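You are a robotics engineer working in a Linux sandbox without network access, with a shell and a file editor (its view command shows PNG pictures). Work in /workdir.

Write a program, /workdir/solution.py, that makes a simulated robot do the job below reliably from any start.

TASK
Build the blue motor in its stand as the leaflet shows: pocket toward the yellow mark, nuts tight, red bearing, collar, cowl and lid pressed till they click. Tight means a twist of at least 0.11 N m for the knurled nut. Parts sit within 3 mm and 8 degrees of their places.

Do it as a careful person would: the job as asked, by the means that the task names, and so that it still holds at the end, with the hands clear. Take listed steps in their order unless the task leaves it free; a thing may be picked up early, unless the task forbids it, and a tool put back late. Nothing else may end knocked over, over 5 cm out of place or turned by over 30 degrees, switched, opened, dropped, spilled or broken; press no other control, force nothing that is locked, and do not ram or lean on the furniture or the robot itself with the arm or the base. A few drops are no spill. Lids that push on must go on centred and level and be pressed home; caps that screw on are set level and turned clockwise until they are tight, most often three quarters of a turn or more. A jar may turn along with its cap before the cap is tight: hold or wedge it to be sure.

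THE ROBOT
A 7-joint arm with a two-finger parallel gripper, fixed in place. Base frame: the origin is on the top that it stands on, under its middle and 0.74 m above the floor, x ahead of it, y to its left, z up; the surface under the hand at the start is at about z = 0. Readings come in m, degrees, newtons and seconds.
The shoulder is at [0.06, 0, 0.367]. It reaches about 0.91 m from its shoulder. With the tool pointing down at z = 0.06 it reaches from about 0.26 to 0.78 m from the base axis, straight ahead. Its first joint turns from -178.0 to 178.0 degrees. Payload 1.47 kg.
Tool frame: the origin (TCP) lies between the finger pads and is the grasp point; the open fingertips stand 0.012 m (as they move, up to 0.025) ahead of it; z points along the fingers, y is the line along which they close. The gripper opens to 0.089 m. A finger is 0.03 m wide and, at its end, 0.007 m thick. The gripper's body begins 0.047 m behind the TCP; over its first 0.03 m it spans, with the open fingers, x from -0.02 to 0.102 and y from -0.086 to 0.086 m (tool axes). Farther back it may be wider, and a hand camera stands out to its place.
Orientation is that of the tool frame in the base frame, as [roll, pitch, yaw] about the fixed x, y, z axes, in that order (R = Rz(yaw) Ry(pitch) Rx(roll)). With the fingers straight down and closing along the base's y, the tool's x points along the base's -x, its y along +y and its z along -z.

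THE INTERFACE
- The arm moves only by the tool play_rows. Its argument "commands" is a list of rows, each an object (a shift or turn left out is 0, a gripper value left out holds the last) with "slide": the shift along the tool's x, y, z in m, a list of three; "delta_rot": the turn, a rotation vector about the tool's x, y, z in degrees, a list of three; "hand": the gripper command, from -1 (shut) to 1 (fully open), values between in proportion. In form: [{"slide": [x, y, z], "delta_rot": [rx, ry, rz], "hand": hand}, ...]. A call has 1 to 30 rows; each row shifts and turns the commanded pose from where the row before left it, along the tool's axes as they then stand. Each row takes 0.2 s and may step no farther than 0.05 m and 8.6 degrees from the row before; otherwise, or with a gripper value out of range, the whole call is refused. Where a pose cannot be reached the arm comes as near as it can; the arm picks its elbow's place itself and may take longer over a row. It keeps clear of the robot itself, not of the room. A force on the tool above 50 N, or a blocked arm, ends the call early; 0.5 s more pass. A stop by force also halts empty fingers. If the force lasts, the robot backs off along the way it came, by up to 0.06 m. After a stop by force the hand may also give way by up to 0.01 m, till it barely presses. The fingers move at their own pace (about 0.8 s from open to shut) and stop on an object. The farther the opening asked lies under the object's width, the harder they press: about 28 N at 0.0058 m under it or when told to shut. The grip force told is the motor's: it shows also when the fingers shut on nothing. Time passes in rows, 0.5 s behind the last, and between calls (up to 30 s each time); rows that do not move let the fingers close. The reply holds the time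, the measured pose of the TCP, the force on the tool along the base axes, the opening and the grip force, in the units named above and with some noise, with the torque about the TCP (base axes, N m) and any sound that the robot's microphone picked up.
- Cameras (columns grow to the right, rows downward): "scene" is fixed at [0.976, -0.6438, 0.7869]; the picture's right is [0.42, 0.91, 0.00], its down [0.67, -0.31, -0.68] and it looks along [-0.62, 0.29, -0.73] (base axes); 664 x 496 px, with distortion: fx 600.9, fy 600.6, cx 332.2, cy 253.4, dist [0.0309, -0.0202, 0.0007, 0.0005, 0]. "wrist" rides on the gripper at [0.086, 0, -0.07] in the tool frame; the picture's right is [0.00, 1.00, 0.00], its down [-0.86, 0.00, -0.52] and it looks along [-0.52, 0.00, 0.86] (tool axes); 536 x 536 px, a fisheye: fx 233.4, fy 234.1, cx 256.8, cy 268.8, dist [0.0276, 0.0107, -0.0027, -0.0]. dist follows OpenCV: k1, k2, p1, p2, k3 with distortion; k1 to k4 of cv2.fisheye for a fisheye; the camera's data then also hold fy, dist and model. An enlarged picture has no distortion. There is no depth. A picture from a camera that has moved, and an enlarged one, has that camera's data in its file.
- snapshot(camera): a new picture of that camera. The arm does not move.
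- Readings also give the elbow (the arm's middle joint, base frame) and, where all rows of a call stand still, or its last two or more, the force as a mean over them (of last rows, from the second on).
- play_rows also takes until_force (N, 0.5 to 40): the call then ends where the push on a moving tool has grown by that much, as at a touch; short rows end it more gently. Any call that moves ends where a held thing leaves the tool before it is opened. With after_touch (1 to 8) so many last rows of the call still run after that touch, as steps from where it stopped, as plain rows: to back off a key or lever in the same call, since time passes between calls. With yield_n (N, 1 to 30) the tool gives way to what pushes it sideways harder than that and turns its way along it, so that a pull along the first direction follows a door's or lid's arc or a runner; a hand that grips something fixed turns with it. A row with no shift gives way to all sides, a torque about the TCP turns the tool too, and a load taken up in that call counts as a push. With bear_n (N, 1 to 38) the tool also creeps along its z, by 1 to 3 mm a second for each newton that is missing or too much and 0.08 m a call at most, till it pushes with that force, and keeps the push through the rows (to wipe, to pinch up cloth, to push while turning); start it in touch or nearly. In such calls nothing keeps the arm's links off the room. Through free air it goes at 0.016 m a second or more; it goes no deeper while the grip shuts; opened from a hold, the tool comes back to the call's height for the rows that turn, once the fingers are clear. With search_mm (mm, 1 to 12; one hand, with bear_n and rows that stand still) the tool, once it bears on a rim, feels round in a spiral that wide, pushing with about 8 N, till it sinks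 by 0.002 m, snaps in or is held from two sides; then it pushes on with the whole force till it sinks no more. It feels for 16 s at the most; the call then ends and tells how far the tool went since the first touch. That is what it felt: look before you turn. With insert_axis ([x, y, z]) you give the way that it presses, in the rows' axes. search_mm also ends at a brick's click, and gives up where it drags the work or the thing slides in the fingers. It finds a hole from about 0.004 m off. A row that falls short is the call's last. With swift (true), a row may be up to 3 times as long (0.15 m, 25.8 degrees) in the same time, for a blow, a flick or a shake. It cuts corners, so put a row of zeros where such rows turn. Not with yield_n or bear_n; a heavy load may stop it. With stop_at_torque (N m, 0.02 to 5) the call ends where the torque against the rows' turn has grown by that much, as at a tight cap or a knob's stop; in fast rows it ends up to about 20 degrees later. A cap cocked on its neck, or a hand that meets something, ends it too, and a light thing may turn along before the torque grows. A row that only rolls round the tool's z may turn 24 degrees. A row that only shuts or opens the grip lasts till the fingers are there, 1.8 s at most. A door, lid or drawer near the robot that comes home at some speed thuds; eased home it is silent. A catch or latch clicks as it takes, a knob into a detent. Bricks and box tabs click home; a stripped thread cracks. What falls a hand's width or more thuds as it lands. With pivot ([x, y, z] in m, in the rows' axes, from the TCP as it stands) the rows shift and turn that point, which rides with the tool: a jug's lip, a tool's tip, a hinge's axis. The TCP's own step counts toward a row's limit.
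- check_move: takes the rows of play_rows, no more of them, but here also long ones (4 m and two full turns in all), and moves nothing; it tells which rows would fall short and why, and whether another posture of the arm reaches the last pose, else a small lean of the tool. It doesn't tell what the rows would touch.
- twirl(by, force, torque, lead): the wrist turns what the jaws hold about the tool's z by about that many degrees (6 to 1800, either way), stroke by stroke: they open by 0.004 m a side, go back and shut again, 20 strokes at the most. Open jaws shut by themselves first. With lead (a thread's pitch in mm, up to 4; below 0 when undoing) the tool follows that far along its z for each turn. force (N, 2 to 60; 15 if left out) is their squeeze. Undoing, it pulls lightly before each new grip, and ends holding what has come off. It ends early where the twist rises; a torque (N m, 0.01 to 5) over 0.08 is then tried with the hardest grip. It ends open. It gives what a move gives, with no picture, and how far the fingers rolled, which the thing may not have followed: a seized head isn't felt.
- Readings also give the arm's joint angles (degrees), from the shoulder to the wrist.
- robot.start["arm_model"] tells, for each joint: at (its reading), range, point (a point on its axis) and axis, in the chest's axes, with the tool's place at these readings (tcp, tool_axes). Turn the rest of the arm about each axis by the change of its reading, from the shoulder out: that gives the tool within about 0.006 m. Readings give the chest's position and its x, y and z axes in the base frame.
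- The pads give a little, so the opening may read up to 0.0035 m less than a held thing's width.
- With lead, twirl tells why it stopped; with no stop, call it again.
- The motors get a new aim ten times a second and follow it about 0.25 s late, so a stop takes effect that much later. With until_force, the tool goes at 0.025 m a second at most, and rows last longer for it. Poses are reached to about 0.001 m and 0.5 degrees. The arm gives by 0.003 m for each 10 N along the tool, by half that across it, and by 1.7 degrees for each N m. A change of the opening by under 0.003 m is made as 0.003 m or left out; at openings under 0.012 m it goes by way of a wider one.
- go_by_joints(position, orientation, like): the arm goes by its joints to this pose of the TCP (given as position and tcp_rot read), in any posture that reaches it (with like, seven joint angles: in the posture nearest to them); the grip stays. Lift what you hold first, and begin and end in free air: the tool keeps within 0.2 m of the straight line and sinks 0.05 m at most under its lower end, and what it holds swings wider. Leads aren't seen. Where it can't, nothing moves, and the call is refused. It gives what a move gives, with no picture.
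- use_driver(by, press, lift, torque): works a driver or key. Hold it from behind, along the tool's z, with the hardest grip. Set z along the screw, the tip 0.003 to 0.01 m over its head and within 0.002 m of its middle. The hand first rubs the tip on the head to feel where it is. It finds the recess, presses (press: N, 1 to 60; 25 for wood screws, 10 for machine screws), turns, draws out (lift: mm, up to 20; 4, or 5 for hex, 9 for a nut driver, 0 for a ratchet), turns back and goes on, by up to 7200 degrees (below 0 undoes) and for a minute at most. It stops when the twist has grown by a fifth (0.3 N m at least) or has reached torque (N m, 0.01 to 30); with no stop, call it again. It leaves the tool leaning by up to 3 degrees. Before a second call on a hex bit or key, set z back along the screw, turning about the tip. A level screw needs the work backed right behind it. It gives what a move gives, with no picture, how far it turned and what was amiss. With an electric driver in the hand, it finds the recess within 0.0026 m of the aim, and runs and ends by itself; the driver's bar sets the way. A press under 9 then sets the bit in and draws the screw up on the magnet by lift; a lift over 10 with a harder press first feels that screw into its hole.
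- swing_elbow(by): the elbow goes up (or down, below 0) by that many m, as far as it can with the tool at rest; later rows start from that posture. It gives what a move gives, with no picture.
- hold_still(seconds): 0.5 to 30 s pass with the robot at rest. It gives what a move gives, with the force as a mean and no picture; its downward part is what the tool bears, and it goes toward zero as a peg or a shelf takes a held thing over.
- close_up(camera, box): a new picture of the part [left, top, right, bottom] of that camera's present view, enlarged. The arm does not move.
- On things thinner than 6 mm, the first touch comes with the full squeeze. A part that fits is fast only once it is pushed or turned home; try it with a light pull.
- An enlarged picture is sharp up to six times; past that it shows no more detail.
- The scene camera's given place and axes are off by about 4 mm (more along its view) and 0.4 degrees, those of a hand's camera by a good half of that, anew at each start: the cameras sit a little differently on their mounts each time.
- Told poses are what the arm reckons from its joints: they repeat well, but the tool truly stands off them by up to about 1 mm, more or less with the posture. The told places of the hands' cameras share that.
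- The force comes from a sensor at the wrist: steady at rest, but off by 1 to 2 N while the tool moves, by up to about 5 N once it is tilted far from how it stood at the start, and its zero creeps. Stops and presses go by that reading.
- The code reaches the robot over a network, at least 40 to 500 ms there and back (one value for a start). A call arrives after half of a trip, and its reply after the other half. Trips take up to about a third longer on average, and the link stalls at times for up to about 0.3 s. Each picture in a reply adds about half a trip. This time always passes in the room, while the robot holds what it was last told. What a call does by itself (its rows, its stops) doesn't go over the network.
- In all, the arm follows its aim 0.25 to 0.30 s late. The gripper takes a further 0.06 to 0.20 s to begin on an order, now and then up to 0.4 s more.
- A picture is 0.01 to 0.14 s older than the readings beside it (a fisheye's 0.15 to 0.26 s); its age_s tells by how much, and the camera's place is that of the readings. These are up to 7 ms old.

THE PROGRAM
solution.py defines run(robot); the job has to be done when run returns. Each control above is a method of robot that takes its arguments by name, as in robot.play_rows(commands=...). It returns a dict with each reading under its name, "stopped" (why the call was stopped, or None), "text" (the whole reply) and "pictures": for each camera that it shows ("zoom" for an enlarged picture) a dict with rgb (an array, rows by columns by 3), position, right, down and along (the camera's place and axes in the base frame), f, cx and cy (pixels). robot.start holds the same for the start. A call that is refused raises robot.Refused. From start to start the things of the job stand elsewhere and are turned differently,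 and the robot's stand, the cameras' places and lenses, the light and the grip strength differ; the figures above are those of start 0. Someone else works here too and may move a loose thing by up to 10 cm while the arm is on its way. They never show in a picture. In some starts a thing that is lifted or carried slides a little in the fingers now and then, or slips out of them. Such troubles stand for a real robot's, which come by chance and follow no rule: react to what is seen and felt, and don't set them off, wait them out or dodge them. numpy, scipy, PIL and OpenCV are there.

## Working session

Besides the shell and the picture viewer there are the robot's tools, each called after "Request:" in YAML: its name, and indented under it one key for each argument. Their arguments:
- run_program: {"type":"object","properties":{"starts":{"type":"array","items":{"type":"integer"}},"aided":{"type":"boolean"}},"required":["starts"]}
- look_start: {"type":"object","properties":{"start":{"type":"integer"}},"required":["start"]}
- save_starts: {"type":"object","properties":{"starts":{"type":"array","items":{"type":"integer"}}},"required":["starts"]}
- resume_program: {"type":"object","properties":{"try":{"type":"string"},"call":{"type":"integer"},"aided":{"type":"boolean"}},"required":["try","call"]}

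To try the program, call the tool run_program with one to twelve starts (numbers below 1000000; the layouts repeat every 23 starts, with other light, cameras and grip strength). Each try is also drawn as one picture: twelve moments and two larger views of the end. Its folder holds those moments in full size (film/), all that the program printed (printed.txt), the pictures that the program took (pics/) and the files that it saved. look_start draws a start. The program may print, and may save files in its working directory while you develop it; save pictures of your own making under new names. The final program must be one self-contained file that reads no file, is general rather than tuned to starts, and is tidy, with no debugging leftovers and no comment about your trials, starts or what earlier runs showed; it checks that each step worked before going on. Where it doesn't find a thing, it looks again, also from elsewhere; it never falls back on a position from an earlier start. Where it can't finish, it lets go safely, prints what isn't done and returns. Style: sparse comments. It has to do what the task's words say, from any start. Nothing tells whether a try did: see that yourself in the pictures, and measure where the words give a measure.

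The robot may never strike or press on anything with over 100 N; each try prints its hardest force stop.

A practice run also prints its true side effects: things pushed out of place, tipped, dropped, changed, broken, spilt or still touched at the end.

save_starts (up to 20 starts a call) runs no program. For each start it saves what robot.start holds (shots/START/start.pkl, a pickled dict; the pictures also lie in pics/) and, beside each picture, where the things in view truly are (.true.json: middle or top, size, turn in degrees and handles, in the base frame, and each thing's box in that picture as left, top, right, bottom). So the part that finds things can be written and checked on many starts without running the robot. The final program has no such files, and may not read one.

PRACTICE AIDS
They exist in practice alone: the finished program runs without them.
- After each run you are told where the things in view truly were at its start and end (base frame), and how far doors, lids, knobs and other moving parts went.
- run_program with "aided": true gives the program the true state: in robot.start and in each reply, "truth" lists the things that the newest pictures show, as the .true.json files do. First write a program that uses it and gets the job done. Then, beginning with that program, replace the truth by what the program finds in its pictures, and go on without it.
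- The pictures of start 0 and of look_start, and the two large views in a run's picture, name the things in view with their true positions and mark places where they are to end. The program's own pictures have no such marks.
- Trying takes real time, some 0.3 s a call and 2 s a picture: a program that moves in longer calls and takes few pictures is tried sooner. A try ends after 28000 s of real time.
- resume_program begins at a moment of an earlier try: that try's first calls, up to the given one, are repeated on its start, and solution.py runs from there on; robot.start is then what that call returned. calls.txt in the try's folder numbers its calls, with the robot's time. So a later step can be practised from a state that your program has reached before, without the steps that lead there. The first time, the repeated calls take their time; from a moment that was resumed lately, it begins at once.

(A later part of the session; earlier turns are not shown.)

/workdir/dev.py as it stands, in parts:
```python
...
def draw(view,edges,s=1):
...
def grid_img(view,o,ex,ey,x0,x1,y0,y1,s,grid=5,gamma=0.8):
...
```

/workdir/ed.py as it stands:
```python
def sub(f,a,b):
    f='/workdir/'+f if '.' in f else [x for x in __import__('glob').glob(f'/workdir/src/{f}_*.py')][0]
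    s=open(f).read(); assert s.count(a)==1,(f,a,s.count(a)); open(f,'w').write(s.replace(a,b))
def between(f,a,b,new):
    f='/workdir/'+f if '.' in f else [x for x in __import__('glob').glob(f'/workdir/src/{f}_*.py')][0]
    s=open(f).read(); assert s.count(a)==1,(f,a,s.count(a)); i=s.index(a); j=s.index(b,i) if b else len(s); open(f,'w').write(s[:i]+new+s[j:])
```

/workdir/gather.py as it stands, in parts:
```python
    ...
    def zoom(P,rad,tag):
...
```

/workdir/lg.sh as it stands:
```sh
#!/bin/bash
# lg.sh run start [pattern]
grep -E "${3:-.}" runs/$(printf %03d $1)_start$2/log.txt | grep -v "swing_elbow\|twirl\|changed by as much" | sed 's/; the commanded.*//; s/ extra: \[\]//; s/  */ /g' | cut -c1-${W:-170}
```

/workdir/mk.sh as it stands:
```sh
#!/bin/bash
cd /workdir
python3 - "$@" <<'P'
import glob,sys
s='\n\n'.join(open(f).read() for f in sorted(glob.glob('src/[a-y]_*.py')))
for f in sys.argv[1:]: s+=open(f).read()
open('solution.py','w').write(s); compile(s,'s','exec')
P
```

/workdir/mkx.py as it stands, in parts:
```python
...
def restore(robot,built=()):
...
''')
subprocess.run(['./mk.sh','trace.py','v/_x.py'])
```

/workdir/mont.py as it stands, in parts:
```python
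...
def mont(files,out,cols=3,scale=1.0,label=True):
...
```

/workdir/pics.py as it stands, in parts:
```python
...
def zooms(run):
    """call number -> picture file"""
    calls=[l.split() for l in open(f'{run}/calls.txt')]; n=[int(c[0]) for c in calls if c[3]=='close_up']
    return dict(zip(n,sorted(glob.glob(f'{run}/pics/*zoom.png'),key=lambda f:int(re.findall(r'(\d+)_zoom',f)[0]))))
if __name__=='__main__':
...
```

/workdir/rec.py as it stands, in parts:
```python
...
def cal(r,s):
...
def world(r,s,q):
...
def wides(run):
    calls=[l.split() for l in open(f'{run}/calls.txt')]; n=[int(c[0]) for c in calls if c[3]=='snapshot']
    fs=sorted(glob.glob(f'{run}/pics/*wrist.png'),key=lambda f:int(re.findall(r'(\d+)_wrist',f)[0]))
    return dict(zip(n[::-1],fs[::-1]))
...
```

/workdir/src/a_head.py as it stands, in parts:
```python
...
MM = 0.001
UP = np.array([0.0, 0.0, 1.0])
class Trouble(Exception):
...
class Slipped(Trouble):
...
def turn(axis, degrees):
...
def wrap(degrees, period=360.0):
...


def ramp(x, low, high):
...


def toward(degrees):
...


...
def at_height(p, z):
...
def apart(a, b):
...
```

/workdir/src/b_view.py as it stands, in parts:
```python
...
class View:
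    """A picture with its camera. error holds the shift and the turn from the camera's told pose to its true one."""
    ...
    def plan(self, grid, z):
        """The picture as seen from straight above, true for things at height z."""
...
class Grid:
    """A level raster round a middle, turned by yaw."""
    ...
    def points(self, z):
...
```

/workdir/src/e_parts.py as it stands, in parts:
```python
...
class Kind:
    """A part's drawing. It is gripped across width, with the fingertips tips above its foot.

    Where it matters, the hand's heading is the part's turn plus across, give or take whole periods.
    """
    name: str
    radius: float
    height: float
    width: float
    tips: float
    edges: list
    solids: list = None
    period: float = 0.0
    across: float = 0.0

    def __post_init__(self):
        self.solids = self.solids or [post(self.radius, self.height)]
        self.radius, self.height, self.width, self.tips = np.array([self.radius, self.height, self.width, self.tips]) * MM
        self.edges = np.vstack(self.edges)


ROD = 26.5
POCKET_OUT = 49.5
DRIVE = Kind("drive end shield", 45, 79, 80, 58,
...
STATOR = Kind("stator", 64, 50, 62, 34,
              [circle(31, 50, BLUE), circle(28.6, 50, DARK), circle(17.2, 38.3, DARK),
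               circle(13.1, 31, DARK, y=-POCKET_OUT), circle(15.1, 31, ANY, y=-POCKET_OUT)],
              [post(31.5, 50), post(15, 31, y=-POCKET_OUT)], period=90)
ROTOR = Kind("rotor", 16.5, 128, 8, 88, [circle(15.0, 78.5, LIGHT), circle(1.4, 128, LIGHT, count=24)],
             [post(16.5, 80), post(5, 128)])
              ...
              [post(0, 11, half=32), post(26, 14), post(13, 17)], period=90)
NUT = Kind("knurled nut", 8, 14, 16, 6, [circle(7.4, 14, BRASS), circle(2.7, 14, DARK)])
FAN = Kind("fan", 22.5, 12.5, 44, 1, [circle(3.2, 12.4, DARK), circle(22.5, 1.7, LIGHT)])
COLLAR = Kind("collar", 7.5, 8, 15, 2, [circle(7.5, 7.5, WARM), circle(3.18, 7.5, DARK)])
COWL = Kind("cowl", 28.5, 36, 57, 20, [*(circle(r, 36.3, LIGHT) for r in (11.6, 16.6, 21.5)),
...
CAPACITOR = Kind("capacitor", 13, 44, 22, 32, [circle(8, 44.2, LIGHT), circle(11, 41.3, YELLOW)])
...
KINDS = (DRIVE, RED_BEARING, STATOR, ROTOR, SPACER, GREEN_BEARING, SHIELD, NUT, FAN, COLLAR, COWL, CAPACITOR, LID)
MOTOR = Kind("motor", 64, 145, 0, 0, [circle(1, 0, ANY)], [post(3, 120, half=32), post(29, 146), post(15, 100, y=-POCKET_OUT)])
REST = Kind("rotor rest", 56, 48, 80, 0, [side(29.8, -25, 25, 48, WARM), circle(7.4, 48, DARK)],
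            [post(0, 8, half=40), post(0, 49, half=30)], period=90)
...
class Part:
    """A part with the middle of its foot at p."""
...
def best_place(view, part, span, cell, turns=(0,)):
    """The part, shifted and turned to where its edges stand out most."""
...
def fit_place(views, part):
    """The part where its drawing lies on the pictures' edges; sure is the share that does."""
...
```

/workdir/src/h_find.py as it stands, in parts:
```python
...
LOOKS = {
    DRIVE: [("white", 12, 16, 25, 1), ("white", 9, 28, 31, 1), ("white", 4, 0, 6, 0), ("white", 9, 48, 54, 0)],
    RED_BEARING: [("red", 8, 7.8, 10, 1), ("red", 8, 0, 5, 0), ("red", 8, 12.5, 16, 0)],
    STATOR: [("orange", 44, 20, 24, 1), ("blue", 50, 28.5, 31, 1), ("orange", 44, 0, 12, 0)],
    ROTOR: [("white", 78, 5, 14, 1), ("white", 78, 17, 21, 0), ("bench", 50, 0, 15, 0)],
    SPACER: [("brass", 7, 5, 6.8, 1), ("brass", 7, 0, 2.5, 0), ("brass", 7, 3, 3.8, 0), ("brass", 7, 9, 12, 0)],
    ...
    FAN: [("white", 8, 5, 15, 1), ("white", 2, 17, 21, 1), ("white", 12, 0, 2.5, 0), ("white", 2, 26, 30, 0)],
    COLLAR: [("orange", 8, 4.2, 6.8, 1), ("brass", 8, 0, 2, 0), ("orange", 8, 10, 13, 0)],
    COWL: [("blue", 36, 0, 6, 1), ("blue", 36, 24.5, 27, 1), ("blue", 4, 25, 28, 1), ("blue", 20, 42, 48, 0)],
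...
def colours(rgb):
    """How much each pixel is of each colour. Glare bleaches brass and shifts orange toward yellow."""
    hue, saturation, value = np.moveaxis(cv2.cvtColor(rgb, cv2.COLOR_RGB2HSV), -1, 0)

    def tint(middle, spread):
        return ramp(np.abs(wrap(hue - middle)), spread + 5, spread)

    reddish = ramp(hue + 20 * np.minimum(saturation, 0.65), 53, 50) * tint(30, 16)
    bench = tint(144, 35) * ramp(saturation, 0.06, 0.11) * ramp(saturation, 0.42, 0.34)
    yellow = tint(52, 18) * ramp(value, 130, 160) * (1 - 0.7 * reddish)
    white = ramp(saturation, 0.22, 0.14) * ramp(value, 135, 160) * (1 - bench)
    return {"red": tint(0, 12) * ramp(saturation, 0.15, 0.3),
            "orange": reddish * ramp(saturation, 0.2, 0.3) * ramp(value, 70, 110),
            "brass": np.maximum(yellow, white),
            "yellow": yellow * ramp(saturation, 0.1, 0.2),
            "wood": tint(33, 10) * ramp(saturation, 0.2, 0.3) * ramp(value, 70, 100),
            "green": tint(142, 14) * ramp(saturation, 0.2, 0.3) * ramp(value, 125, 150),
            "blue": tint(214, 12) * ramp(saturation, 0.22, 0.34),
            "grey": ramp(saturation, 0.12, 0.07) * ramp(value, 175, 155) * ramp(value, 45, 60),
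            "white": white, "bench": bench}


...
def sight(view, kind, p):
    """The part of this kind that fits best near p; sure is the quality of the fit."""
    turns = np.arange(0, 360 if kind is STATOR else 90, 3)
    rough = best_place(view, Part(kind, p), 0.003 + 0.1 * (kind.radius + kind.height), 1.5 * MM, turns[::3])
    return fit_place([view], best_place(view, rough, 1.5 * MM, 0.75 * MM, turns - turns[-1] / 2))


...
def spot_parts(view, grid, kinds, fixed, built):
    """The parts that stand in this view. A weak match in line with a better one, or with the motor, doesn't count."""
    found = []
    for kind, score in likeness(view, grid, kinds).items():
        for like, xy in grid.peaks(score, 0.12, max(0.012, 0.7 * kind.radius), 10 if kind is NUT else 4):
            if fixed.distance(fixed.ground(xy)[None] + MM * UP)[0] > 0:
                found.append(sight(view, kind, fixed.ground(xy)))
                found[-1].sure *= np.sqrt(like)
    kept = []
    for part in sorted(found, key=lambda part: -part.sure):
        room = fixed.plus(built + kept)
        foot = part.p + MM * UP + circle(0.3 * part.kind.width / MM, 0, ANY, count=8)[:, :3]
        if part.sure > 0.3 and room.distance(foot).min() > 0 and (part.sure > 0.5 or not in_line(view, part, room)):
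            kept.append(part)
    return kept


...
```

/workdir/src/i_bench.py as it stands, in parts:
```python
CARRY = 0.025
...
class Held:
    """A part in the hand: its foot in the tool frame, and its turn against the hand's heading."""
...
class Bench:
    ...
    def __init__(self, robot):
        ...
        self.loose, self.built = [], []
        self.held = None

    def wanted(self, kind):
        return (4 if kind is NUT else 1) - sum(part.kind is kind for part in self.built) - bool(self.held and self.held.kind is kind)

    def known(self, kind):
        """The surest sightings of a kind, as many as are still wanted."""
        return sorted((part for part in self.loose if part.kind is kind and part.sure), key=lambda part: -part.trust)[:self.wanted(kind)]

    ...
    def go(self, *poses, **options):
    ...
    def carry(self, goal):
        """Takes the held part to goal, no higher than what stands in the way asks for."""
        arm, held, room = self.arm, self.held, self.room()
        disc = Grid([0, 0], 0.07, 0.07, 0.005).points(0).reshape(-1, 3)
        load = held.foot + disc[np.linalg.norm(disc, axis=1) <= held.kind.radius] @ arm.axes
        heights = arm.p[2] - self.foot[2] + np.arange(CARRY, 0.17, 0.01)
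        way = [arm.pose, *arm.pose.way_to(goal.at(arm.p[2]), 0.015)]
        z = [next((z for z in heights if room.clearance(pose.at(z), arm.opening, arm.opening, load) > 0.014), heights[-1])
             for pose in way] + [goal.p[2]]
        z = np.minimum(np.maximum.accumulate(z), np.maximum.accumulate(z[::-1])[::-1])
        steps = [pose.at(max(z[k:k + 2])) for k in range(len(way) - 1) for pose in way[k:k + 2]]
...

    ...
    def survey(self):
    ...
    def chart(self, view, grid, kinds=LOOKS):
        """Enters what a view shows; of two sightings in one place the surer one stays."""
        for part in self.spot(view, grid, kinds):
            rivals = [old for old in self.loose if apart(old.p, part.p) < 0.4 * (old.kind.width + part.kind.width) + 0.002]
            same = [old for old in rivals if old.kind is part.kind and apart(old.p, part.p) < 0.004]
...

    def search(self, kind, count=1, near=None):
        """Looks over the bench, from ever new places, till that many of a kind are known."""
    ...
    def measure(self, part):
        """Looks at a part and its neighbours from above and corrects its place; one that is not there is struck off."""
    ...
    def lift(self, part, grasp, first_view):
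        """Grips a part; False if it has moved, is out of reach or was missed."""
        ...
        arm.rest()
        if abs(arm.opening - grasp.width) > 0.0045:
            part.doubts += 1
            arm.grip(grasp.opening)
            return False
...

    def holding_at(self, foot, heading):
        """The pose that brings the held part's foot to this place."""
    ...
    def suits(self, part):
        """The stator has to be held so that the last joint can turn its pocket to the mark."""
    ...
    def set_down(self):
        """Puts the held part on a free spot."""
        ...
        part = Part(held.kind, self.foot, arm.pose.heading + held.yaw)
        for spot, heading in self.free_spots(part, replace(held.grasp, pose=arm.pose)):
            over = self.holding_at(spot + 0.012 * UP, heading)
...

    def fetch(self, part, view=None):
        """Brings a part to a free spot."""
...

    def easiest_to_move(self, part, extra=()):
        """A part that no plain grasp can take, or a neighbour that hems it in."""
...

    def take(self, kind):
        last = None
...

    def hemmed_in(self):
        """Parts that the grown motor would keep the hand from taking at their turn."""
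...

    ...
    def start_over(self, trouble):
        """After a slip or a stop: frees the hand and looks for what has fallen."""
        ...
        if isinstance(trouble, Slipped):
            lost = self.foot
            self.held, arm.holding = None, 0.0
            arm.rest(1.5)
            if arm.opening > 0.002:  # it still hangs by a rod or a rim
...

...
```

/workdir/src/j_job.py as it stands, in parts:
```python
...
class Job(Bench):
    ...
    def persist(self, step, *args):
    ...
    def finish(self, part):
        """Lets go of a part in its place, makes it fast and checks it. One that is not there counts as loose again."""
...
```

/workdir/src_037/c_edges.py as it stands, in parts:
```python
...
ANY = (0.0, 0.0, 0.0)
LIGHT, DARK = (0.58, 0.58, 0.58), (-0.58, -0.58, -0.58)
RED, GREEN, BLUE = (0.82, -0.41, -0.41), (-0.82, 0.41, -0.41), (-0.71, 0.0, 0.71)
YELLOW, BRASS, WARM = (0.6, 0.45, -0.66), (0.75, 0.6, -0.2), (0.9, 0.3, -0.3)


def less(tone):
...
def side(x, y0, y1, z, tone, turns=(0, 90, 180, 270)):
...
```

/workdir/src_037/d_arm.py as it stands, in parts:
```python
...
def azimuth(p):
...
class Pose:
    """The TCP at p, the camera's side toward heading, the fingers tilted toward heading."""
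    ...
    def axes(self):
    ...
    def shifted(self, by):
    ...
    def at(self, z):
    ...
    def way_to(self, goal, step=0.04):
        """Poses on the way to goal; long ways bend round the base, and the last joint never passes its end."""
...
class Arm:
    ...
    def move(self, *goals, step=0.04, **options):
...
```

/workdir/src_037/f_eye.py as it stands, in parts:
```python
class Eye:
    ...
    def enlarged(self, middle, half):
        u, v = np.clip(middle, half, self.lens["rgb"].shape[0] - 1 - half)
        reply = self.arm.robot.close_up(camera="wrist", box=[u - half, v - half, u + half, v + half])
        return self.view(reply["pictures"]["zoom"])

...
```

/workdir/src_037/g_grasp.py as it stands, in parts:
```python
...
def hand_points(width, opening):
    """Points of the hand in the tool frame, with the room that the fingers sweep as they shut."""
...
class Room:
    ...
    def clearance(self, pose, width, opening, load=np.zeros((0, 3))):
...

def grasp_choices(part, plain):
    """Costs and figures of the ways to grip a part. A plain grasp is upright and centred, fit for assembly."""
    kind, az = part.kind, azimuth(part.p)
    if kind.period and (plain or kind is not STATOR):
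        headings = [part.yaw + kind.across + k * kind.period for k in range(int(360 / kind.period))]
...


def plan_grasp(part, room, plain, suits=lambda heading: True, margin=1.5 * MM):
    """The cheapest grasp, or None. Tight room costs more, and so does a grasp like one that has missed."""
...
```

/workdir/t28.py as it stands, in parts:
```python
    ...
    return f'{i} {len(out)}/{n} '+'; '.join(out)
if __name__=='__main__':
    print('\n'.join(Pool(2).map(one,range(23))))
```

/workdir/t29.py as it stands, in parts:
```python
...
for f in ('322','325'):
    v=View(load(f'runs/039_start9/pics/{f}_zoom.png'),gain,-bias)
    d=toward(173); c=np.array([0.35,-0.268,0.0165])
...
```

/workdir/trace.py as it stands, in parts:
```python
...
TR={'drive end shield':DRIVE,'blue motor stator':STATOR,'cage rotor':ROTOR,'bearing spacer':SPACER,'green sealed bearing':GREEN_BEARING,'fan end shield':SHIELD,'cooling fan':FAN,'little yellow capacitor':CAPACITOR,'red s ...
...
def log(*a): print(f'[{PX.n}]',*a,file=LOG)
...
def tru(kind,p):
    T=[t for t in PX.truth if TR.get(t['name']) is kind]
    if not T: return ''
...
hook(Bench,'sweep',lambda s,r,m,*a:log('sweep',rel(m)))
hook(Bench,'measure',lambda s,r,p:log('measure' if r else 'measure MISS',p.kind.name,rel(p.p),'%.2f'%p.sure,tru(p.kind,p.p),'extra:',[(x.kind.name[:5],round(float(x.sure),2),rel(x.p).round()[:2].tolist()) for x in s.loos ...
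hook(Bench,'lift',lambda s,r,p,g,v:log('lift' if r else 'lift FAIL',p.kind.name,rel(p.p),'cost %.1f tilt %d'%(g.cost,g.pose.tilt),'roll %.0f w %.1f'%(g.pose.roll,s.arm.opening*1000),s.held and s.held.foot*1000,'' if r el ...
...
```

View /workdir/v/a.png

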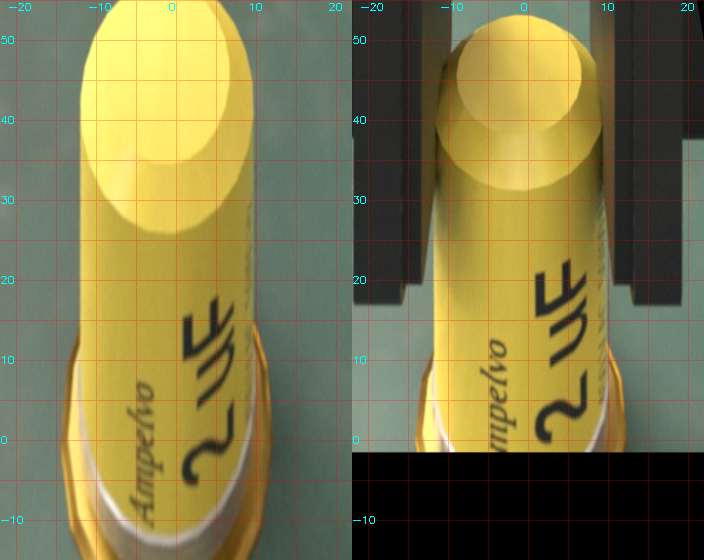

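```bash
cd /workdir && python3 - <<'P'
from ed import *
sub('e','''    Where it matters, the hand's heading is the part's turn plus across, give or take whole periods.
    """''','''    Where it matters, the hand's heading is the part's turn plus across, give or take whole periods.
    The drawing of a part that lies on its side names its upright kind.
    """''')
sub('e','''    across: float = 0.0

''','''    across: float = 0.0
    upright: "Kind" = None

''')
sub('e','''ROD = 26.5
''','''def lying(kind, tone, profile, period=360):
    """A round part on its side, its foot toward its turn. profile gives its radius from one height to another."""
    half, thick = kind.height / MM / 2, max(r for _, _, r in profile)
    grip = next(r for low, high, r in profile if low < half < high)
    edges = [side(half, -0.8 * r, 0.8 * r, thick, tone, (a,)) for r, a in ((profile[0][2], 0), (profile[-1][2], 180))]
    solids = []
    for low, high, r in profile:
        edges += [side(r, s * (half - low - 1), s * (half - high + 1), thick, tone if r < 16 else ANY, (180 + 90 * s,)) for s in (-1, 1)]
        solids.append(np.array([half - (low + high) / 2, 0, 0, (high - low) / 2, r, 0, thick + r]) * MM)
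    return Kind(kind.name, np.hypot(half, profile[0][2]), 2 * thick, 2 * grip, 1, edges, solids, period, upright=kind)


ROD = 26.5
''')
sub('e','''MOTOR = Kind(''','''LYING_ROTOR = lying(ROTOR, LIGHT, [(0, 42, 4.6), (42, 48, 5.8), (48, 80, 16.5), (80, 106, 3.6), (106, 128, 2.7)])
LYING_NUT = lying(NUT, YELLOW, [(0, 14, 8)], 180)
LYING_CAPACITOR = lying(CAPACITOR, YELLOW, [(0, 3, 12.7), (4, 41, 11), (42, 44, 8.5)])
TWINS = {NUT: COLLAR, COLLAR: NUT}  # alike in glare; the fingers tell them apart
MOTOR = Kind(''')
sub('g','''def grasp_choices(part, plain):
    """Costs and figures of the ways to grip a part. A plain grasp is upright and centred, fit for assembly."""
    kind, az = part.kind, azimuth(part.p)
''','''def lying_choices(part, plain):
    """The fingers shut across a lying part. Plain is a slant from which a quarter turn of the hand stands it up."""
    kind, az = part.kind, azimuth(part.p)
    slants = [(0, 0, 60), (1.5, 0, 52), (3, 0, 45), (3, 180, -30)] if plain else \\
        [(abs(tilt) / 10, spin, tilt) for spin in (0, 180) for tilt in (-30, -15, 0, 15, 30, 45, 60)]
    choices = []
    for (cost, spin, tilt), flip, gap in product(slants, range(0, 360, kind.period), (0.013, 0.007)):
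        heading, slant = part.yaw + spin + flip, np.radians(tilt)
        room = max(MM, kind.height / 2 - kind.tips - 4 * MM * np.cos(slant))
        offset = -np.sign(tilt) * np.clip(15.5 * MM - room / max(abs(np.sin(slant)), 0.1), 0, 11 * MM)
        choices.append((cost + abs(wrap(heading - az)) / 60 + (gap < 0.01), kind.tips, heading, tilt, offset, kind.width + gap))
    return sorted(choices)


def grasp_choices(part, plain):
    """Costs and figures of the ways to grip a part. A plain grasp is upright and centred, fit for assembly."""
    kind, az = part.kind, azimuth(part.p)
    if kind.upright:
        return lying_choices(part, plain)
''')
sub('h','''    COLLAR: [("orange", 8, 4.2, 6.8, 1),''','''    COLLAR: [("amber", 8, 4.2, 6.8, 1),''')
sub('h','''    REST: [''','''    LYING_ROTOR: [("bench", 16, 0, 15, 0), ("bench", 16, 25, 32, 1), ("blue", 16, 0, 15, 0), ("wood", 16, 0, 15, 0)],
    LYING_NUT: [("golden", 8, 0, 2.5, 1), ("golden", 8, 2.5, 6, 1), ("golden", 8, 13, 16, 0)],
    LYING_CAPACITOR: [("golden", 12, 0, 9, 1), ("bench", 12, 0, 9, 0), ("golden", 12, 27, 32, 0)],
    REST: [''')
sub('h','''(1 - 0.7 * reddish)
''','''(1 - 0.55 * reddish)
    orange = reddish * ramp(saturation, 0.2, 0.3) * ramp(value, 70, 110)
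''')
sub('h','''            "orange": reddish * ramp(saturation, 0.2, 0.3) * ramp(value, 70, 110),
''','''            "orange": orange,
            "amber": np.maximum(orange, 0.35 * yellow * ramp(saturation, 0.2, 0.3)),
            "golden": np.maximum(tint(48, 16) * ramp(saturation, 0.2, 0.3), 0.7 * white),
''')
sub('h','''    turns = np.arange(0, 360 if kind is STATOR else 90, 3)
''','''    if kind.upright:
        rough = best_place(view, Part(kind, p), 0.006, 1.5 * MM, np.arange(0, 360, 5))
        turned = (best_place(view, replace(rough, yaw=rough.yaw + a), 3 * MM, 0.75 * MM, range(-4, 5)) for a in range(0, kind.period, 90))
        return max((fit_place([view], part) for part in turned), key=lambda part: part.sure)
    turns = np.arange(0, 360 if kind is STATOR else 90, 3)
''')
sub('h','10 if kind is NUT else 4','10 if kind is NUT or kind.upright else 4')
sub('i','''        self.held = None

    def wanted(self, kind):
''','''        self.held = None
        self.fallen = set()

    def wanted(self, kind):
        if kind.upright:
            return self.wanted(kind.upright) * (kind.upright in self.fallen)
''')
sub('i','''        return sorted((part for part in self.loose if part.kind is kind and part.sure), key=lambda part: -part.trust)[:self.wanted(kind)]''',
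'''        parts = [part for part in self.loose if kind in (part.kind, part.kind.upright) and part.sure]
        return sorted(parts, key=lambda part: -part.trust)[:self.wanted(kind)]''')
sub('i','''        """Enters what a view shows; of two sightings in one place the surer one stays."""
''','''        """Enters what a view shows; of two sightings in one place the surer one stays."""
        self.loose = [part for part in self.loose if self.wanted(part.kind)]
''')
between('i','''        disc = Grid([0, 0], 0.07''','''        z = np.minimum(np.maximum''','''        disc = Grid([0, 0], 0.07, 0.07, 0.005).points(0).reshape(-1, 3)
        load = held.foot + disc[np.linalg.norm(disc, axis=1) <= held.kind.radius] @ goal.axes
        heights = -(goal.axes @ held.foot)[2] + np.arange(CARRY, 0.17, 0.01)
        way = [arm.pose, *arm.pose.way_to(goal.at(arm.p[2]), 0.015)]
        z = [next((z for z in heights if room.clearance(pose.at(z), arm.opening, arm.opening, load) > 0.014), heights[-1])
             for pose in way] + [goal.p[2]]
''')
sub('i','''        if abs(arm.opening - grasp.width) > 0.0045:
            part.doubts += 1
''','''        mistaken = kind is NUT and arm.opening < 15.1 * MM or kind is COLLAR and arm.opening > 15.4 * MM
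        if abs(arm.opening - grasp.width) > (1.2 * MM if kind is LYING_NUT else 4.5 * MM) or mistaken:
            part.doubts += 1
''')
P
grep -n "mistaken" -A4 src/i_bench.py
```

```text
202:        mistaken = kind is NUT and arm.opening < 15.1 * MM or kind is COLLAR and arm.opening > 15.4 * MM
203:        if abs(arm.opening - grasp.width) > (1.2 * MM if kind is LYING_NUT else 4.5 * MM) or mistaken:
204-            part.doubts += 1
205-            arm.grip(grasp.opening)
206-            return False
207-        yaw = part.yaw - arm.pose.heading
```

```bash
cd /workdir && python3 - <<'P'
from ed import *
between('i','''        mistaken = kind is NUT''','''        yaw = part.yaw - arm.pose.heading''','''        if abs(arm.opening - grasp.width) > (0.75 if kind in (*TWINS, LYING_NUT) else 4.5) * MM:
            part.doubts += 1
            if kind in TWINS and abs(arm.opening - TWINS[kind].width) < 0.5 * MM:
                part.kind, part.sure, part.doubts = TWINS[kind], 1.0, 0
            arm.grip(grasp.opening)
            return False
''')
sub('e','Kind("knurled nut", 8, 14, 16, 6,','Kind("knurled nut", 8, 14, 15.9, 6,')
sub('e','Kind("collar", 7.5, 8, 15, 2,','Kind("collar", 7.5, 8, 14.8, 2,')
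sub('e','[(0, 14, 8)], 180','[(0, 14, 7.95)], 180')
sub('i','''        load = held.foot + disc[np.linalg.norm(disc, axis=1) <= held.kind.radius] @ goal.axes
''','''        load = np.vstack([disc[np.linalg.norm(disc, axis=1) <= held.kind.radius], np.linspace(0, held.kind.height * UP, 12)])
        load = held.foot + load @ goal.axes
''')
sub('i','''replace(held.grasp, pose=arm.pose)):''','''replace(held.grasp, pose=self.holding_at(self.foot, arm.pose.heading))):''')
sub('i','''    def fetch(self, part, view=None):''','''    def stand_up(self):
        """Gives the lying part in the hand a quarter turn and sets it on its foot, or lets it down as far as the hand can."""
        arm, held, kind = self.arm, self.held, self.held.kind.upright
        pose = replace(arm.pose, tilt=held.grasp.pose.tilt - np.copysign(90, held.grasp.pose.tilt))
        foot = pose.axes @ (held.foot + held.kind.height / 2 * UP @ arm.axes) - kind.height / 2 * UP
        foot[2] = min(foot[2], (hand_points(held.grasp.width, held.grasp.opening) @ pose.axes[2]).min() - 2.5 * MM)
        self.held = Held(kind, foot @ pose.axes, 0.0, replace(held.grasp, pose=pose))
        self.set_down()

    def fetch(self, part, view=None):''')
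between('i','    def take(self, kind):','    def hemmed_in','''    def choose(self, kind, near):
        """A part of this kind. One that is not found may lie on its side or have been taken for its twin."""
        self.search(kind, near=near)
        if not self.known(kind):
            self.fallen.add(kind)
            self.search(kind, near=near)
        if not self.known(kind):
            twins = [part for part in self.loose if part.kind is TWINS.get(kind) and part.sure]
            if not twins:
                raise Trouble(f"the {kind.name} was not found")
            twin = min(twins, key=lambda part: part.trust)
            twin.kind, twin.sure = kind, 1.0
        return min(self.known(kind), key=lambda part: (len(part.misses), apart(part.p, self.stand)))

    def take(self, kind):
        last = None
        for _ in range(16):
            part = self.choose(kind, last)
            last, view = part.p, self.measure(part)
            if view is None:
                continue
            grasp = plan_grasp(part, self.room(part), True, self.suits(part))
            if grasp is None:
                other = self.easiest_to_move(part)
                self.fetch(other, view if other is part else None)
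            elif self.lift(part, grasp, view):
                if part.kind is kind:
                    return
                self.stand_up()
        raise Trouble(f"the {kind.name} could not be picked up")

''')
sub('i','''            lost = self.foot
''','''            lost = self.foot
            self.fallen.add(self.held.kind.upright or self.held.kind)
''')
P
cat > t31.py <<'P'
from rec import *
import time
stand,yaw,(mount,bias),gain,fixed=cal(38,9)
ims=[]
c=np.array([0.35,-0.268,0.0])
for f in ('322','325','316'):
    v=View(load(f'runs/039_start9/pics/{f}_zoom.png'),gain,-bias); t=time.time()
    ps=spot_parts(v,Grid(c,0.18,0.18,MM),LOOKS,fixed,[])
    print(f,[(p.kind.name,bool(p.kind.upright),(p.p*1000).round(1)[:2].tolist(),round(p.yaw),round(p.sure,2)) for p in ps],time.time()-t)
    if f!='316':
        p=sight(v,LYING_ROTOR,c); q=fit_place([v],best_place(v,replace(p,yaw=p.yaw+180),3*MM,0.75*MM,range(-4,5))); print(p.sure,q.sure)
        ims.append(draw(v,p.edges))
mont(ims,'v/a.png',2,1.0)
P
python3 t31.py
```

```text
322 [('green bearing', False, [377.2, -169.9], 0, np.float64(0.84)), ('rotor', True, [348.0, -267.5], 353, np.float64(0.5)), ('knurled nut', False, [431.9, -215.3], 0, np.float64(0.31))] 4.165491819381714
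0.5510204081632653 0.4897959183673469
325 [('rotor', True, [347.5, -270.1], 352, np.float64(0.48))] 4.469857931137085
0.5238095238095238 0.43537414965986393
316 [('green bearing', False, [376.9, -170.0], 0, np.float64(0.87)), ('knurled nut', False, [431.7, -215.4], 0, np.float64(0.79)), ('knurled nut', False, [376.6, -110.0], 0, np.float64(0.68)), ('capacitor', False, [308.3, -145.8], 0, np.float64(0.6)), ('knurled nut', True, [478.2, -177.2], 90, np.float64(0.34))] 3.7093424797058105
```

View /workdir/v/a.png

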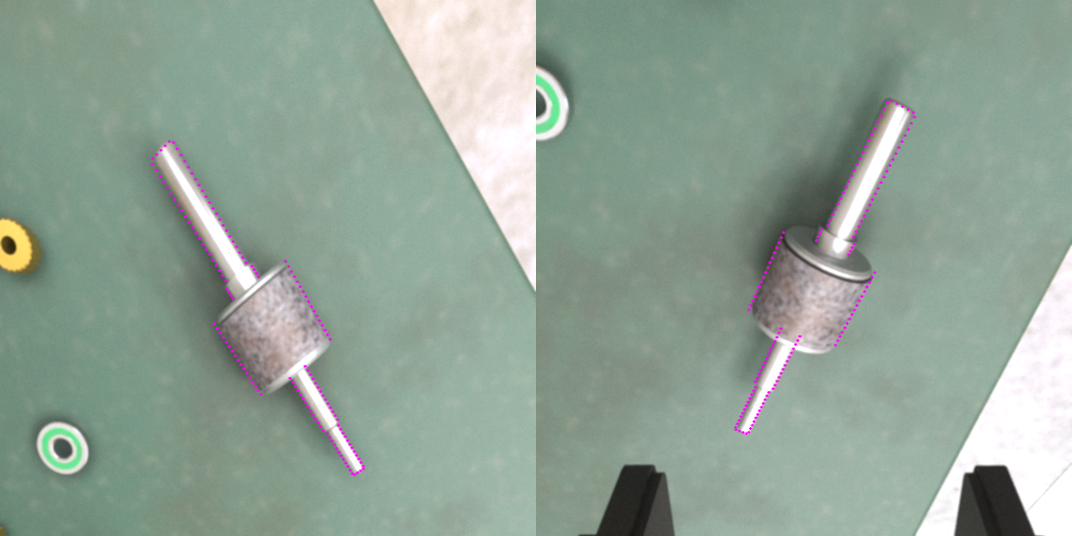

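```bash
cd /workdir && python3 - <<'P'
from ed import *
sub('c','''WARM = (0.6, 0.45, -0.66), (0.75, 0.6, -0.2), (0.9, 0.3, -0.3)
''','''WARM = (0.6, 0.45, -0.66), (0.75, 0.6, -0.2), (0.9, 0.3, -0.3)
NOT_GREEN = (1.6, -1.5, 0.0)
''')
sub('e','def lying(kind, tone, profile','def lying(kind, profile')
sub('e','thick, tone, (a,))','thick, NOT_GREEN, (a,))')
sub('e','thick, tone if r < 16 else ANY, (180','thick, NOT_GREEN, (180')
sub('e','lying(ROTOR, LIGHT, ','lying(ROTOR, ')
sub('e','lying(NUT, YELLOW, ','lying(NUT, ')
sub('e','lying(CAPACITOR, YELLOW, ','lying(CAPACITOR, ')
P
cat >> t31.py <<'P'
for f in ('322','325'):
    v=View(load(f'runs/039_start9/pics/{f}_zoom.png'),gain,-bias); p=sight(v,LYING_ROTOR,c)
    g=Grid(p.p,0.07,0.02,0.1*MM,p.yaw); im=v.plan(g,0.0165)@np.array(NOT_GREEN)
    for lo,hi in ((5,38),(43,47),(52,76),(88,104),(109,125)):
        prof=im[:,int((64-hi+70)*10):int((64-lo+70)*10)].mean(1); d=np.gradient(cv2.GaussianBlur(prof[:,None],(1,0),0,sigmaY=3)[:,0])
        print(f,lo,hi,(200-d[:200].argmax())/10,d[200:].argmin()/10,end=' | ')
    print()
P
python3 t31.py
```

```text
322 [('green bearing', False, [377.2, -169.9], 0, np.float64(0.84)), ('rotor', True, [348.1, -268.0], 353, np.float64(0.74)), ('knurled nut', False, [431.9, -215.3], 0, np.float64(0.31))] 4.0312111377716064
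0.7891156462585034 0.43537414965986393
325 [('rotor', True, [347.7, -270.4], 353, np.float64(0.63))] 4.220378637313843
0.6938775510204082 0.41496598639455784
316 [('green bearing', False, [376.9, -170.0], 0, np.float64(0.87)), ('knurled nut', False, [431.7, -215.4], 0, np.float64(0.79)), ('knurled nut', False, [376.6, -110.0], 0, np.float64(0.68)), ('capacitor', False, [308.3, -145.8], 0, np.float64(0.6)), ('knurled nut', True, [477.0, -178.0], 180, np.float64(0.37))] 3.4397335052490234
322 5 38 4.0 4.2 | 322 43 47 5.6 5.7 | 322 52 76 16.4 16.5 | 322 88 104 3.4 3.3 | 322 109 125 2.6 2.6 | 
325 5 38 4.2 4.3 | 325 43 47 6.0 5.3 | 325 52 76 16.6 16.9 | 325 88 104 3.4 3.4 | 325 109 125 2.5 2.6 | 
```

```bash
cd /workdir && python3 - <<'P'
from ed import *
sub('e','[(0, 42, 4.6), (42, 48, 5.8), (48, 80, 16.5), (80, 106, 3.6), (106, 128, 2.7)]','[(0, 42, 4.3), (42, 48, 5.7), (48, 80, 16.5), (80, 106, 3.4), (106, 128, 2.6)]')
sub('trace.py',"log('measure' if r else 'measure MISS',p.kind.name,","log('measure' if r else 'measure MISS',p.kind.name+' LYING %.0f'%p.yaw*bool(p.kind.upright),")
sub('trace.py',"if TR.get(t['name']) is kind]","if TR.get(t['name']) in (kind,kind.upright or kind)]")
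P
cat > exp9.py <<'P'
def topple(job,kind,roll):
    a=job.arm; job.take(kind); job.set_down(); job.take(kind); p=job.foot
    job.go(a.pose.shifted(0.05*UP)); job.go(Pose(at_height(p-0.02*toward(azimuth(p)+roll),0.05),azimuth(p)+roll,70))
    a.move(a.pose.at(0.0),step=0.003,until_force=3); a.holding=0; a.grip(0.05); a.grip(0)
    job.held.foot*=0; job.start_over(Slipped('test'))
def experiment(robot):
    job=restore(robot,KINDS[:3]); a=job.arm; job.fallen.add(ROTOR)
    job.survey()
    job.persist(job.put_in,ROTOR); job.finish(job.built[-1])
    topple(job,CAPACITOR,20); job.take(CAPACITOR); job.set_down()
    topple(job,NUT,-20); 
    job.loose=[p for p in job.loose if p.kind is not NUT]; job.built+=[Part(NUT,job.stand)]*3
    job.take(NUT); job.set_down()
P
python3 mkx.py 38 9 exp9.py
```

```text
(no output)
```

Request:
resume_program:
  try: "039_start9"
  call: 276
  aided: true

```text
start 9: the program ran to its end; ended at 556 s after 118 calls; force stops 0; side effects: motor capacitor is still touched; picture: runs/040_start9/film.png
truly, at the start (base frame, m): drive end shield middle [0.209, -0.246, 0.04], turned 144.0 degrees; blue motor stator middle [0.38, -0.263, 0.025], turned -180.0 degrees; cage rotor middle [0.471, -0.282, 0.064], turned 0.0 degrees; bearing spacer middle [0.637, -0.255, 0.004], turned -103.0 degrees; green sealed bearing middle [0.456, -0.209, 0.004], turned 103.0 degrees; fan end shield middle [0.766, -0.27, 0.009], turned 53.0 degrees; cooling fan middle [0.825, -0.042, 0.006], turned 162.0 degrees; little yellow capacitor middle [0.311, -0.146, 0.022], turned 3.0 degrees; red sealed bearing middle [0.49, 0.025, 0.004], turned -6.0 degrees; knurled nut middle [0.347, 0.06, 0.007], turned 54.0 degrees; knurled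 nut middle [0.495, -0.214, 0.007], turned 86.0 degrees; knurled nut middle [0.398, -0.106, 0.007], turned -119.0 degrees; knurled nut middle [0.606, -0.308, 0.007], turned 160.0 degrees; fan collar middle [0.548, -0.28, 0.004], turned -3.0 degrees; blue fan cowl middle [0.631, -0.183, 0.018], turned 176.0 degrees; pocket lid middle [0.399, 0.003, 0.009], turned 43.0 degrees
truly, at the end (base frame, m): drive end shield middle [0.499, -0.125, 0.08], turned 180.0 degrees; blue motor stator middle [0.499, -0.141, 0.074], turned 0.0 degrees; cage rotor middle [0.499, -0.125, 0.074], turned 39.0 degrees; bearing spacer middle [0.637, -0.255, 0.004], turned -103.0 degrees; green sealed bearing middle [0.38, -0.17, 0.004], turned 103.0 degrees; fan end shield middle [0.766, -0.27, 0.009], turned 53.0 degrees; cooling fan middle [0.825, -0.042, 0.006], turned 162.0 degrees; little yellow capacitor middle [0.332, -0.145, 0.044], turned 31.0 degrees; knurled nut middle [0.347, 0.06, 0.007], turned 54.0 degrees; knurled nut middle [0.435, -0.216, 0.007], turned 87.0 degrees; knurled nut middle [0.379, -0.11, 0.007], turned -120.0 degrees; knurled nut middle [0.606, -0.308, 0.007], turned 160.0 degrees; fan collar middle [0.548, -0.28, 0.004], turned -3.0 degrees; blue fan cowl middle [0.631, -0.183, 0.018], turned 176.0 degrees; pocket lid middle [0.399, 0.003, 0.009], turned 43.0 degrees; rotor rest middle [0.66, -0.065, 0.024], turned 0.0 degrees
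X)
         ~~~~~~~~~~^^^^
  File "solution.py", line 1640, in experiment
    topple(job,CAPACITOR,20); job.take(CAPACITOR); job.set_down()
    ~~~~~~^^^^^^^^^^^^^^^^^^
  File "solution.py", line 1633, in topple
    job.go(a.pose.shifted(0.05*UP)); job.go(Pose(at_height(p-0.02*toward(azimuth(p)+roll),0.05),azimuth(p)+roll,70))
                                     ~~~~~~^^^^^^^^^^^^^^^^^^^^^^^^^^^^^^^^^^^^^^^^^^^^^^^^^^^^^^^^^^^^^^^^^^^^^^^^^
  File "solution.py", line 959, in go
    raise Blocked(f"the arm was stopped: {self.arm.stopped}")
<run_path>.Blocked: the arm was stopped: out of reach
```

```bash
cd /workdir && W=200 ./lg.sh 40 9 | grep -v "in hand\|sweep"
```

```text
[27] survey [ 499.6 -125.4 0. ] -0.1 mount [ 2.2 -0.6 -0.3 1.1 -0.1 2.2] [ 0.3 -1. 0. 0.5 -0.1 0. ] gain [1.05, 1.04, 0.96] green:0.88 knurl:0.81 rotor:0.79 capac:0.77 knurl:0.74 lid:0.64 knurl:0.58 r
[32] measure rotor LYING 353 [-149. -143.8 0. ] 0.79 TRUE [-149.4 -142.9 17. ] z[-0.002, 0.035] tilt90 yaw83.0
[42] lift rotor [-148.8 -143.6 0. ] cost 3.6 tilt 45 roll 37 w 32.5 [-10.6 -0. 31.2] 
[47] set_down [ -75.3 -151.1 0. ]
[52] measure rotor [ -75.7 -150.6 0. ] 1.00 TRUE [ -75.3 -150.7 64. ] z[0.0, 0.128] tilt0 yaw2.0
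[63] lift rotor [ -75.8 -150.7 0. ] cost 0.0 tilt 0 roll 0 w 7.5 [ -0.2 0. 111.9] 
[71] bear 8 yield_n foot [ 1.1 -0.2 10. ] w 7.5 [-0.96, 0.04, 1.81]
[76] locate rotor [-0.7 -0.1 10. ] yaw 0.0 q 0.92 TRUE [-0.6 0.4 74. ] z[0.01, 0.138] tilt0 yaw39.0
[76] DONE rotor t 502 shaft [-0.7 -0.1 0. ]
[82] measure capacitor [-188.8 -20.9 0. ] 0.77 TRUE [-188.6 -20.9 22. ] z[0.0, 0.044] tilt0 yaw3.0
[92] lift capacitor [-188.8 -20.9 0. ] cost 0.0 tilt 0 roll 0 w 21.6 [-0.5 0. 57.1] 
[97] set_down [-179.7 -15.1 0. ]
[103] measure capacitor [-179.6 -15.4 0. ] 1.00 TRUE [-179.6 -14.9 22. ] z[0.0, 0.044] tilt0 yaw6.0
[116] lift capacitor [-179.6 -15.6 0. ] cost 0.0 tilt 0 roll 0 w 21.6 [-0.4 0. 57.5] 
[118] * play_rows {} out of reach, approached as far as the arm can: row 8 (row 8: the arm would meet the robot's body; short by 0.006 m and 7.0 degrees)
Traceback (most recent call last):
 File "solution.py", line 1649, in run
 try: experiment(PX)
 ~~~~~~~~~~^^^^
 File "solution.py", line 1640, in experiment
 topple(job,CAPACITOR,20); job.take(CAPACITOR); job.set_down()
 ~~~~~~^^^^^^^^^^^^^^^^^^
 File "solution.py", line 1633, in topple
 job.go(a.pose.shifted(0.05*UP)); job.go(Pose(at_height(p-0.02*toward(azimuth(p)+roll),0.05),azimuth(p)+roll,70))
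 ~~~~~~^^^^^^^^^^^^^^^^^^^^^^^^^^^^^^^^^^^^^^^^^^^^^^^^^^^^^^^^^^^^^^^^^^^^^^^^^
 File "solution.py", line 959, in go
 raise Blocked(f"the arm was stopped: {self.arm.stopped}")
<run_path>.Blocked: the arm was stopped: out of reach
```

```bash
cd /workdir && cat > exp9.py <<'P'
def topple(job,kind,roll):
    a=job.arm; job.take(kind); p=np.array([0.45,-0.27,0])
    job.carry(job.holding_at(p+0.06*UP,azimuth(p)+roll)); job.go(Pose(at_height(p,0.05),azimuth(p)+roll,70))
    a.move(a.pose.at(0.0),step=0.003,until_force=3); a.holding=0; a.grip(0.05); job.go(a.pose.at(0.1)); a.grip(0)
    job.held.foot*=0; job.start_over(Slipped('test'))
def experiment(robot):
    job=restore(robot,KINDS[:4]); a=job.arm
    job.survey()
    topple(job,CAPACITOR,20); job.persist(job.put_in,CAPACITOR); job.finish(job.built[-1])
    topple(job,NUT,-20); 
    job.loose=[p for p in job.loose if p.kind is not NUT]; job.built+=[Part(NUT,job.stand)]*3
    job.take(NUT); job.set_down()
P
python3 mkx.py 38 9 exp9.py
```

```text
(no output)
```

Request:
resume_program:
  try: "040_start9"
  call: 352
  aided: true

```text
start 9: the program ran to its end; ended at 760 s after 259 calls; force stops 0; side effects: none; picture: runs/041_start9/film.png
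truly, at the start (base frame, m): drive end shield middle [0.209, -0.246, 0.04], turned 144.0 degrees; blue motor stator middle [0.38, -0.263, 0.025], turned -180.0 degrees; cage rotor middle [0.471, -0.282, 0.064], turned 0.0 degrees; bearing spacer middle [0.637, -0.255, 0.004], turned -103.0 degrees; green sealed bearing middle [0.456, -0.209, 0.004], turned 103.0 degrees; fan end shield middle [0.766, -0.27, 0.009], turned 53.0 degrees; cooling fan middle [0.825, -0.042, 0.006], turned 162.0 degrees; little yellow capacitor middle [0.311, -0.146, 0.022], turned 3.0 degrees; red sealed bearing middle [0.49, 0.025, 0.004], turned -6.0 degrees; knurled nut middle [0.347, 0.06, 0.007], turned 54.0 degrees; knurled nut middle [0.495, -0.214, 0.007], turned 86.0 degrees; knurled nut middle [0.398, -0.106, 0.007], turned -119.0 degrees; knurled nut middle [0.606, -0.308, 0.007], turned 160.0 degrees; fan collar middle [0.548, -0.28, 0.004], turned -3.0 degrees; blue fan cowl middle [0.631, -0.183, 0.018], turned 176.0 degrees; pocket lid middle [0.399, 0.003, 0.009], turned 43.0 degrees
truly, at the end (base frame, m): drive end shield middle [0.499, -0.125, 0.08], turned 180.0 degrees; blue motor stator middle [0.499, -0.141, 0.074], turned 0.0 degrees; cage rotor middle [0.499, -0.125, 0.074], turned 39.0 degrees; bearing spacer middle [0.637, -0.255, 0.004], turned -103.0 degrees; green sealed bearing middle [0.38, -0.17, 0.004], turned 103.0 degrees; fan end shield middle [0.766, -0.27, 0.009], turned 53.0 degrees; cooling fan middle [0.825, -0.042, 0.006], turned 162.0 degrees; little yellow capacitor middle [0.457, -0.276, 0.022], turned 130.0 degrees; knurled nut middle [0.347, 0.06, 0.007], turned 54.0 degrees; knurled nut middle [0.435, -0.216, 0.007], turned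 87.0 degrees; knurled nut middle [0.379, -0.11, 0.007], turned -120.0 degrees; knurled nut middle [0.606, -0.308, 0.007], turned 160.0 degrees; fan collar middle [0.548, -0.28, 0.004], turned -3.0 degrees; blue fan cowl middle [0.631, -0.183, 0.018], turned 176.0 degrees; pocket lid middle [0.399, 0.003, 0.009], turned 43.0 degrees; rotor rest middle [0.66, -0.065, 0.024], turned 0.0 degrees
! Slipped capacitor [ -50.3 -147.2   99.6]
nt
    topple(job,CAPACITOR,20); job.persist(job.put_in,CAPACITOR); job.finish(job.built[-1])
                              ~~~~~~~~~~~^^^^^^^^^^^^^^^^^^^^^^
  File "solution.py", line 1344, in persist
    return step(*args)
  File "solution.py", line 1376, in put_in
    heading = self.bring(kind)
  File "solution.py", line 1402, in bring
    self.take(kind)
    ~~~~~~~~~^^^^^^
  File "solution.py", line 1237, in take
    part = self.choose(kind, last)
  File "solution.py", line 1229, in choose
    raise Trouble(f"the {kind.name} was not found")
<run_path>.Trouble: the capacitor was not found
```

```bash
cd /workdir && W=200 ./lg.sh 41 9 | grep -v "in hand\|sweep"
```

```text
[30] survey [ 499.6 -125.4 0. ] -0.1 mount [ 2.2 -0.6 -0.3 1.1 -0.1 2.2] [ 0.3 -1. 0. 0.5 -0.1 0. ] gain [1.05, 1.04, 0.96] green:0.86 knurl:0.81 knurl:0.74 capac:0.67 lid:0.64 knurl:0.55 rotor:0.99 c
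[36] measure capacitor [-188.8 -21. 0. ] 0.71 TRUE [-188.6 -20.9 22. ] z[0.0, 0.044] tilt0 yaw3.0
[49] lift capacitor [-188.8 -21. 0. ] cost 0.0 tilt 0 roll 0 w 21.6 [ 0. 0. 58.] 
[53] * play_rows {'until_force': 3} the forearm leant on something, up to 53 N | hardest press of base, trunk or arm so far: 52 N | stops so far: 1 | stopped in row 7: the arm was blocked (forearm on 
[56] TROUBLE Slipped('test') capacitor [ -50.3 -147.2 99.6]
[65] after TRUE [ -16.3 -157.6 11. ] z[-0.004, 0.026] tilt90 yaw74.0
[68] locate pocket [ -1. -48.5 49. ] yaw -0.0 q 1.00 
[73] measure capacitor LYING 524 [ -15.9 -158.2 0. ] 0.65 TRUE [ -16.3 -157.6 11. ] z[-0.004, 0.026] tilt90 yaw74.0
[85] lift capacitor [ -15.9 -158.3 0. ] cost 3.3 tilt -30 roll 18 w 21.6 [ 4.9 -0. 31.1] 
[90] set_down [ -44.4 -150.2 0. ]
[95] measure MISS capacitor [ -44.4 -150.2 0. ] 0.00 TRUE [ -42.3 -150.7 22. ] z[0.0, 0.044] tilt180 yaw130.0
Traceback (most recent call last):
 File "solution.py", line 1648, in run
 try: experiment(PX)
 ~~~~~~~~~~^^^^
 File "solution.py", line 1639, in experiment
 topple(job,CAPACITOR,20); job.persist(job.put_in,CAPACITOR); job.finish(job.built[-1])
 ~~~~~~~~~~~^^^^^^^^^^^^^^^^^^^^^^
 File "solution.py", line 1344, in persist
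 return step(*args)
 File "solution.py", line 1376, in put_in
 heading = self.bring(kind)
 File "solution.py", line 1402, in bring
 self.take(kind)
 ~~~~~~~~~^^^^^^
 File "solution.py", line 1237, in take
 part = self.choose(kind, last)
 File "solution.py", line 1229, in choose
 raise Trouble(f"the {kind.name} was not found")
<run_path>.Trouble: the capacitor was not found
```

```bash
cd /workdir && grep "forearm" runs/041_start9/log.txt | cut -c1-400; cat > t32.py <<'P'
from rec import *
stand,yaw,(mount,bias),gain,fixed=cal(38,9)
def zs(run,off):
    calls=[l.split() for l in open(f'{run}/calls.txt')]; n=[int(c[0])-off for c in calls if c[3]=='close_up']
    fs=sorted(glob.glob(f'{run}/pics/*zoom.png'),key=lambda f:int(re.findall(r'(\d+)_zoom',f)[0]))
    return dict(zip(n[::-1],fs[::-1]))
if __name__=='__main__':
    Z=zs('runs/041_start9',352); print(sorted(k for k in Z if 60<k<100))
    p=world(38,9,[-15.9,-158.2,0]); ims=[]
    for c in (71,):
        v=View(load(Z[c]),gain,-bias); q=sight(v,LYING_CAPACITOR,p); r=fit_place([v],best_place(v,replace(q,yaw=q.yaw+180),3*MM,0.75*MM,range(-4,5))); print(q.yaw,q.sure,r.sure)
        ims.append(grid_img(v,q.p+0.011*UP-0.022*toward(164),toward(164),toward(254),-8,52,-20,20,0.1,5,1.0))
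    for c in [k for k in sorted(Z) if 74<k<85 or k==93]: ims.append(cv2.resize(cv2.imread(Z[c]),(400,400)))
    cv2.imwrite('v/a.png',np.hstack(ims))
P
python3 t32.py
```

```text
[53]    * play_rows {'until_force': 3} the forearm leant on something, up to 53 N | hardest press of base, trunk or arm so far: 52 N | stops so far: 1 | stopped in row 7: the arm was blocked (forearm on something outside); the commanded pose is now the measured one
[61, 62, 63, 64, 68, 71, 72, 79, 93, 94, 99]
344.45414754102865 0.7878787878787878 0.6666666666666666
```

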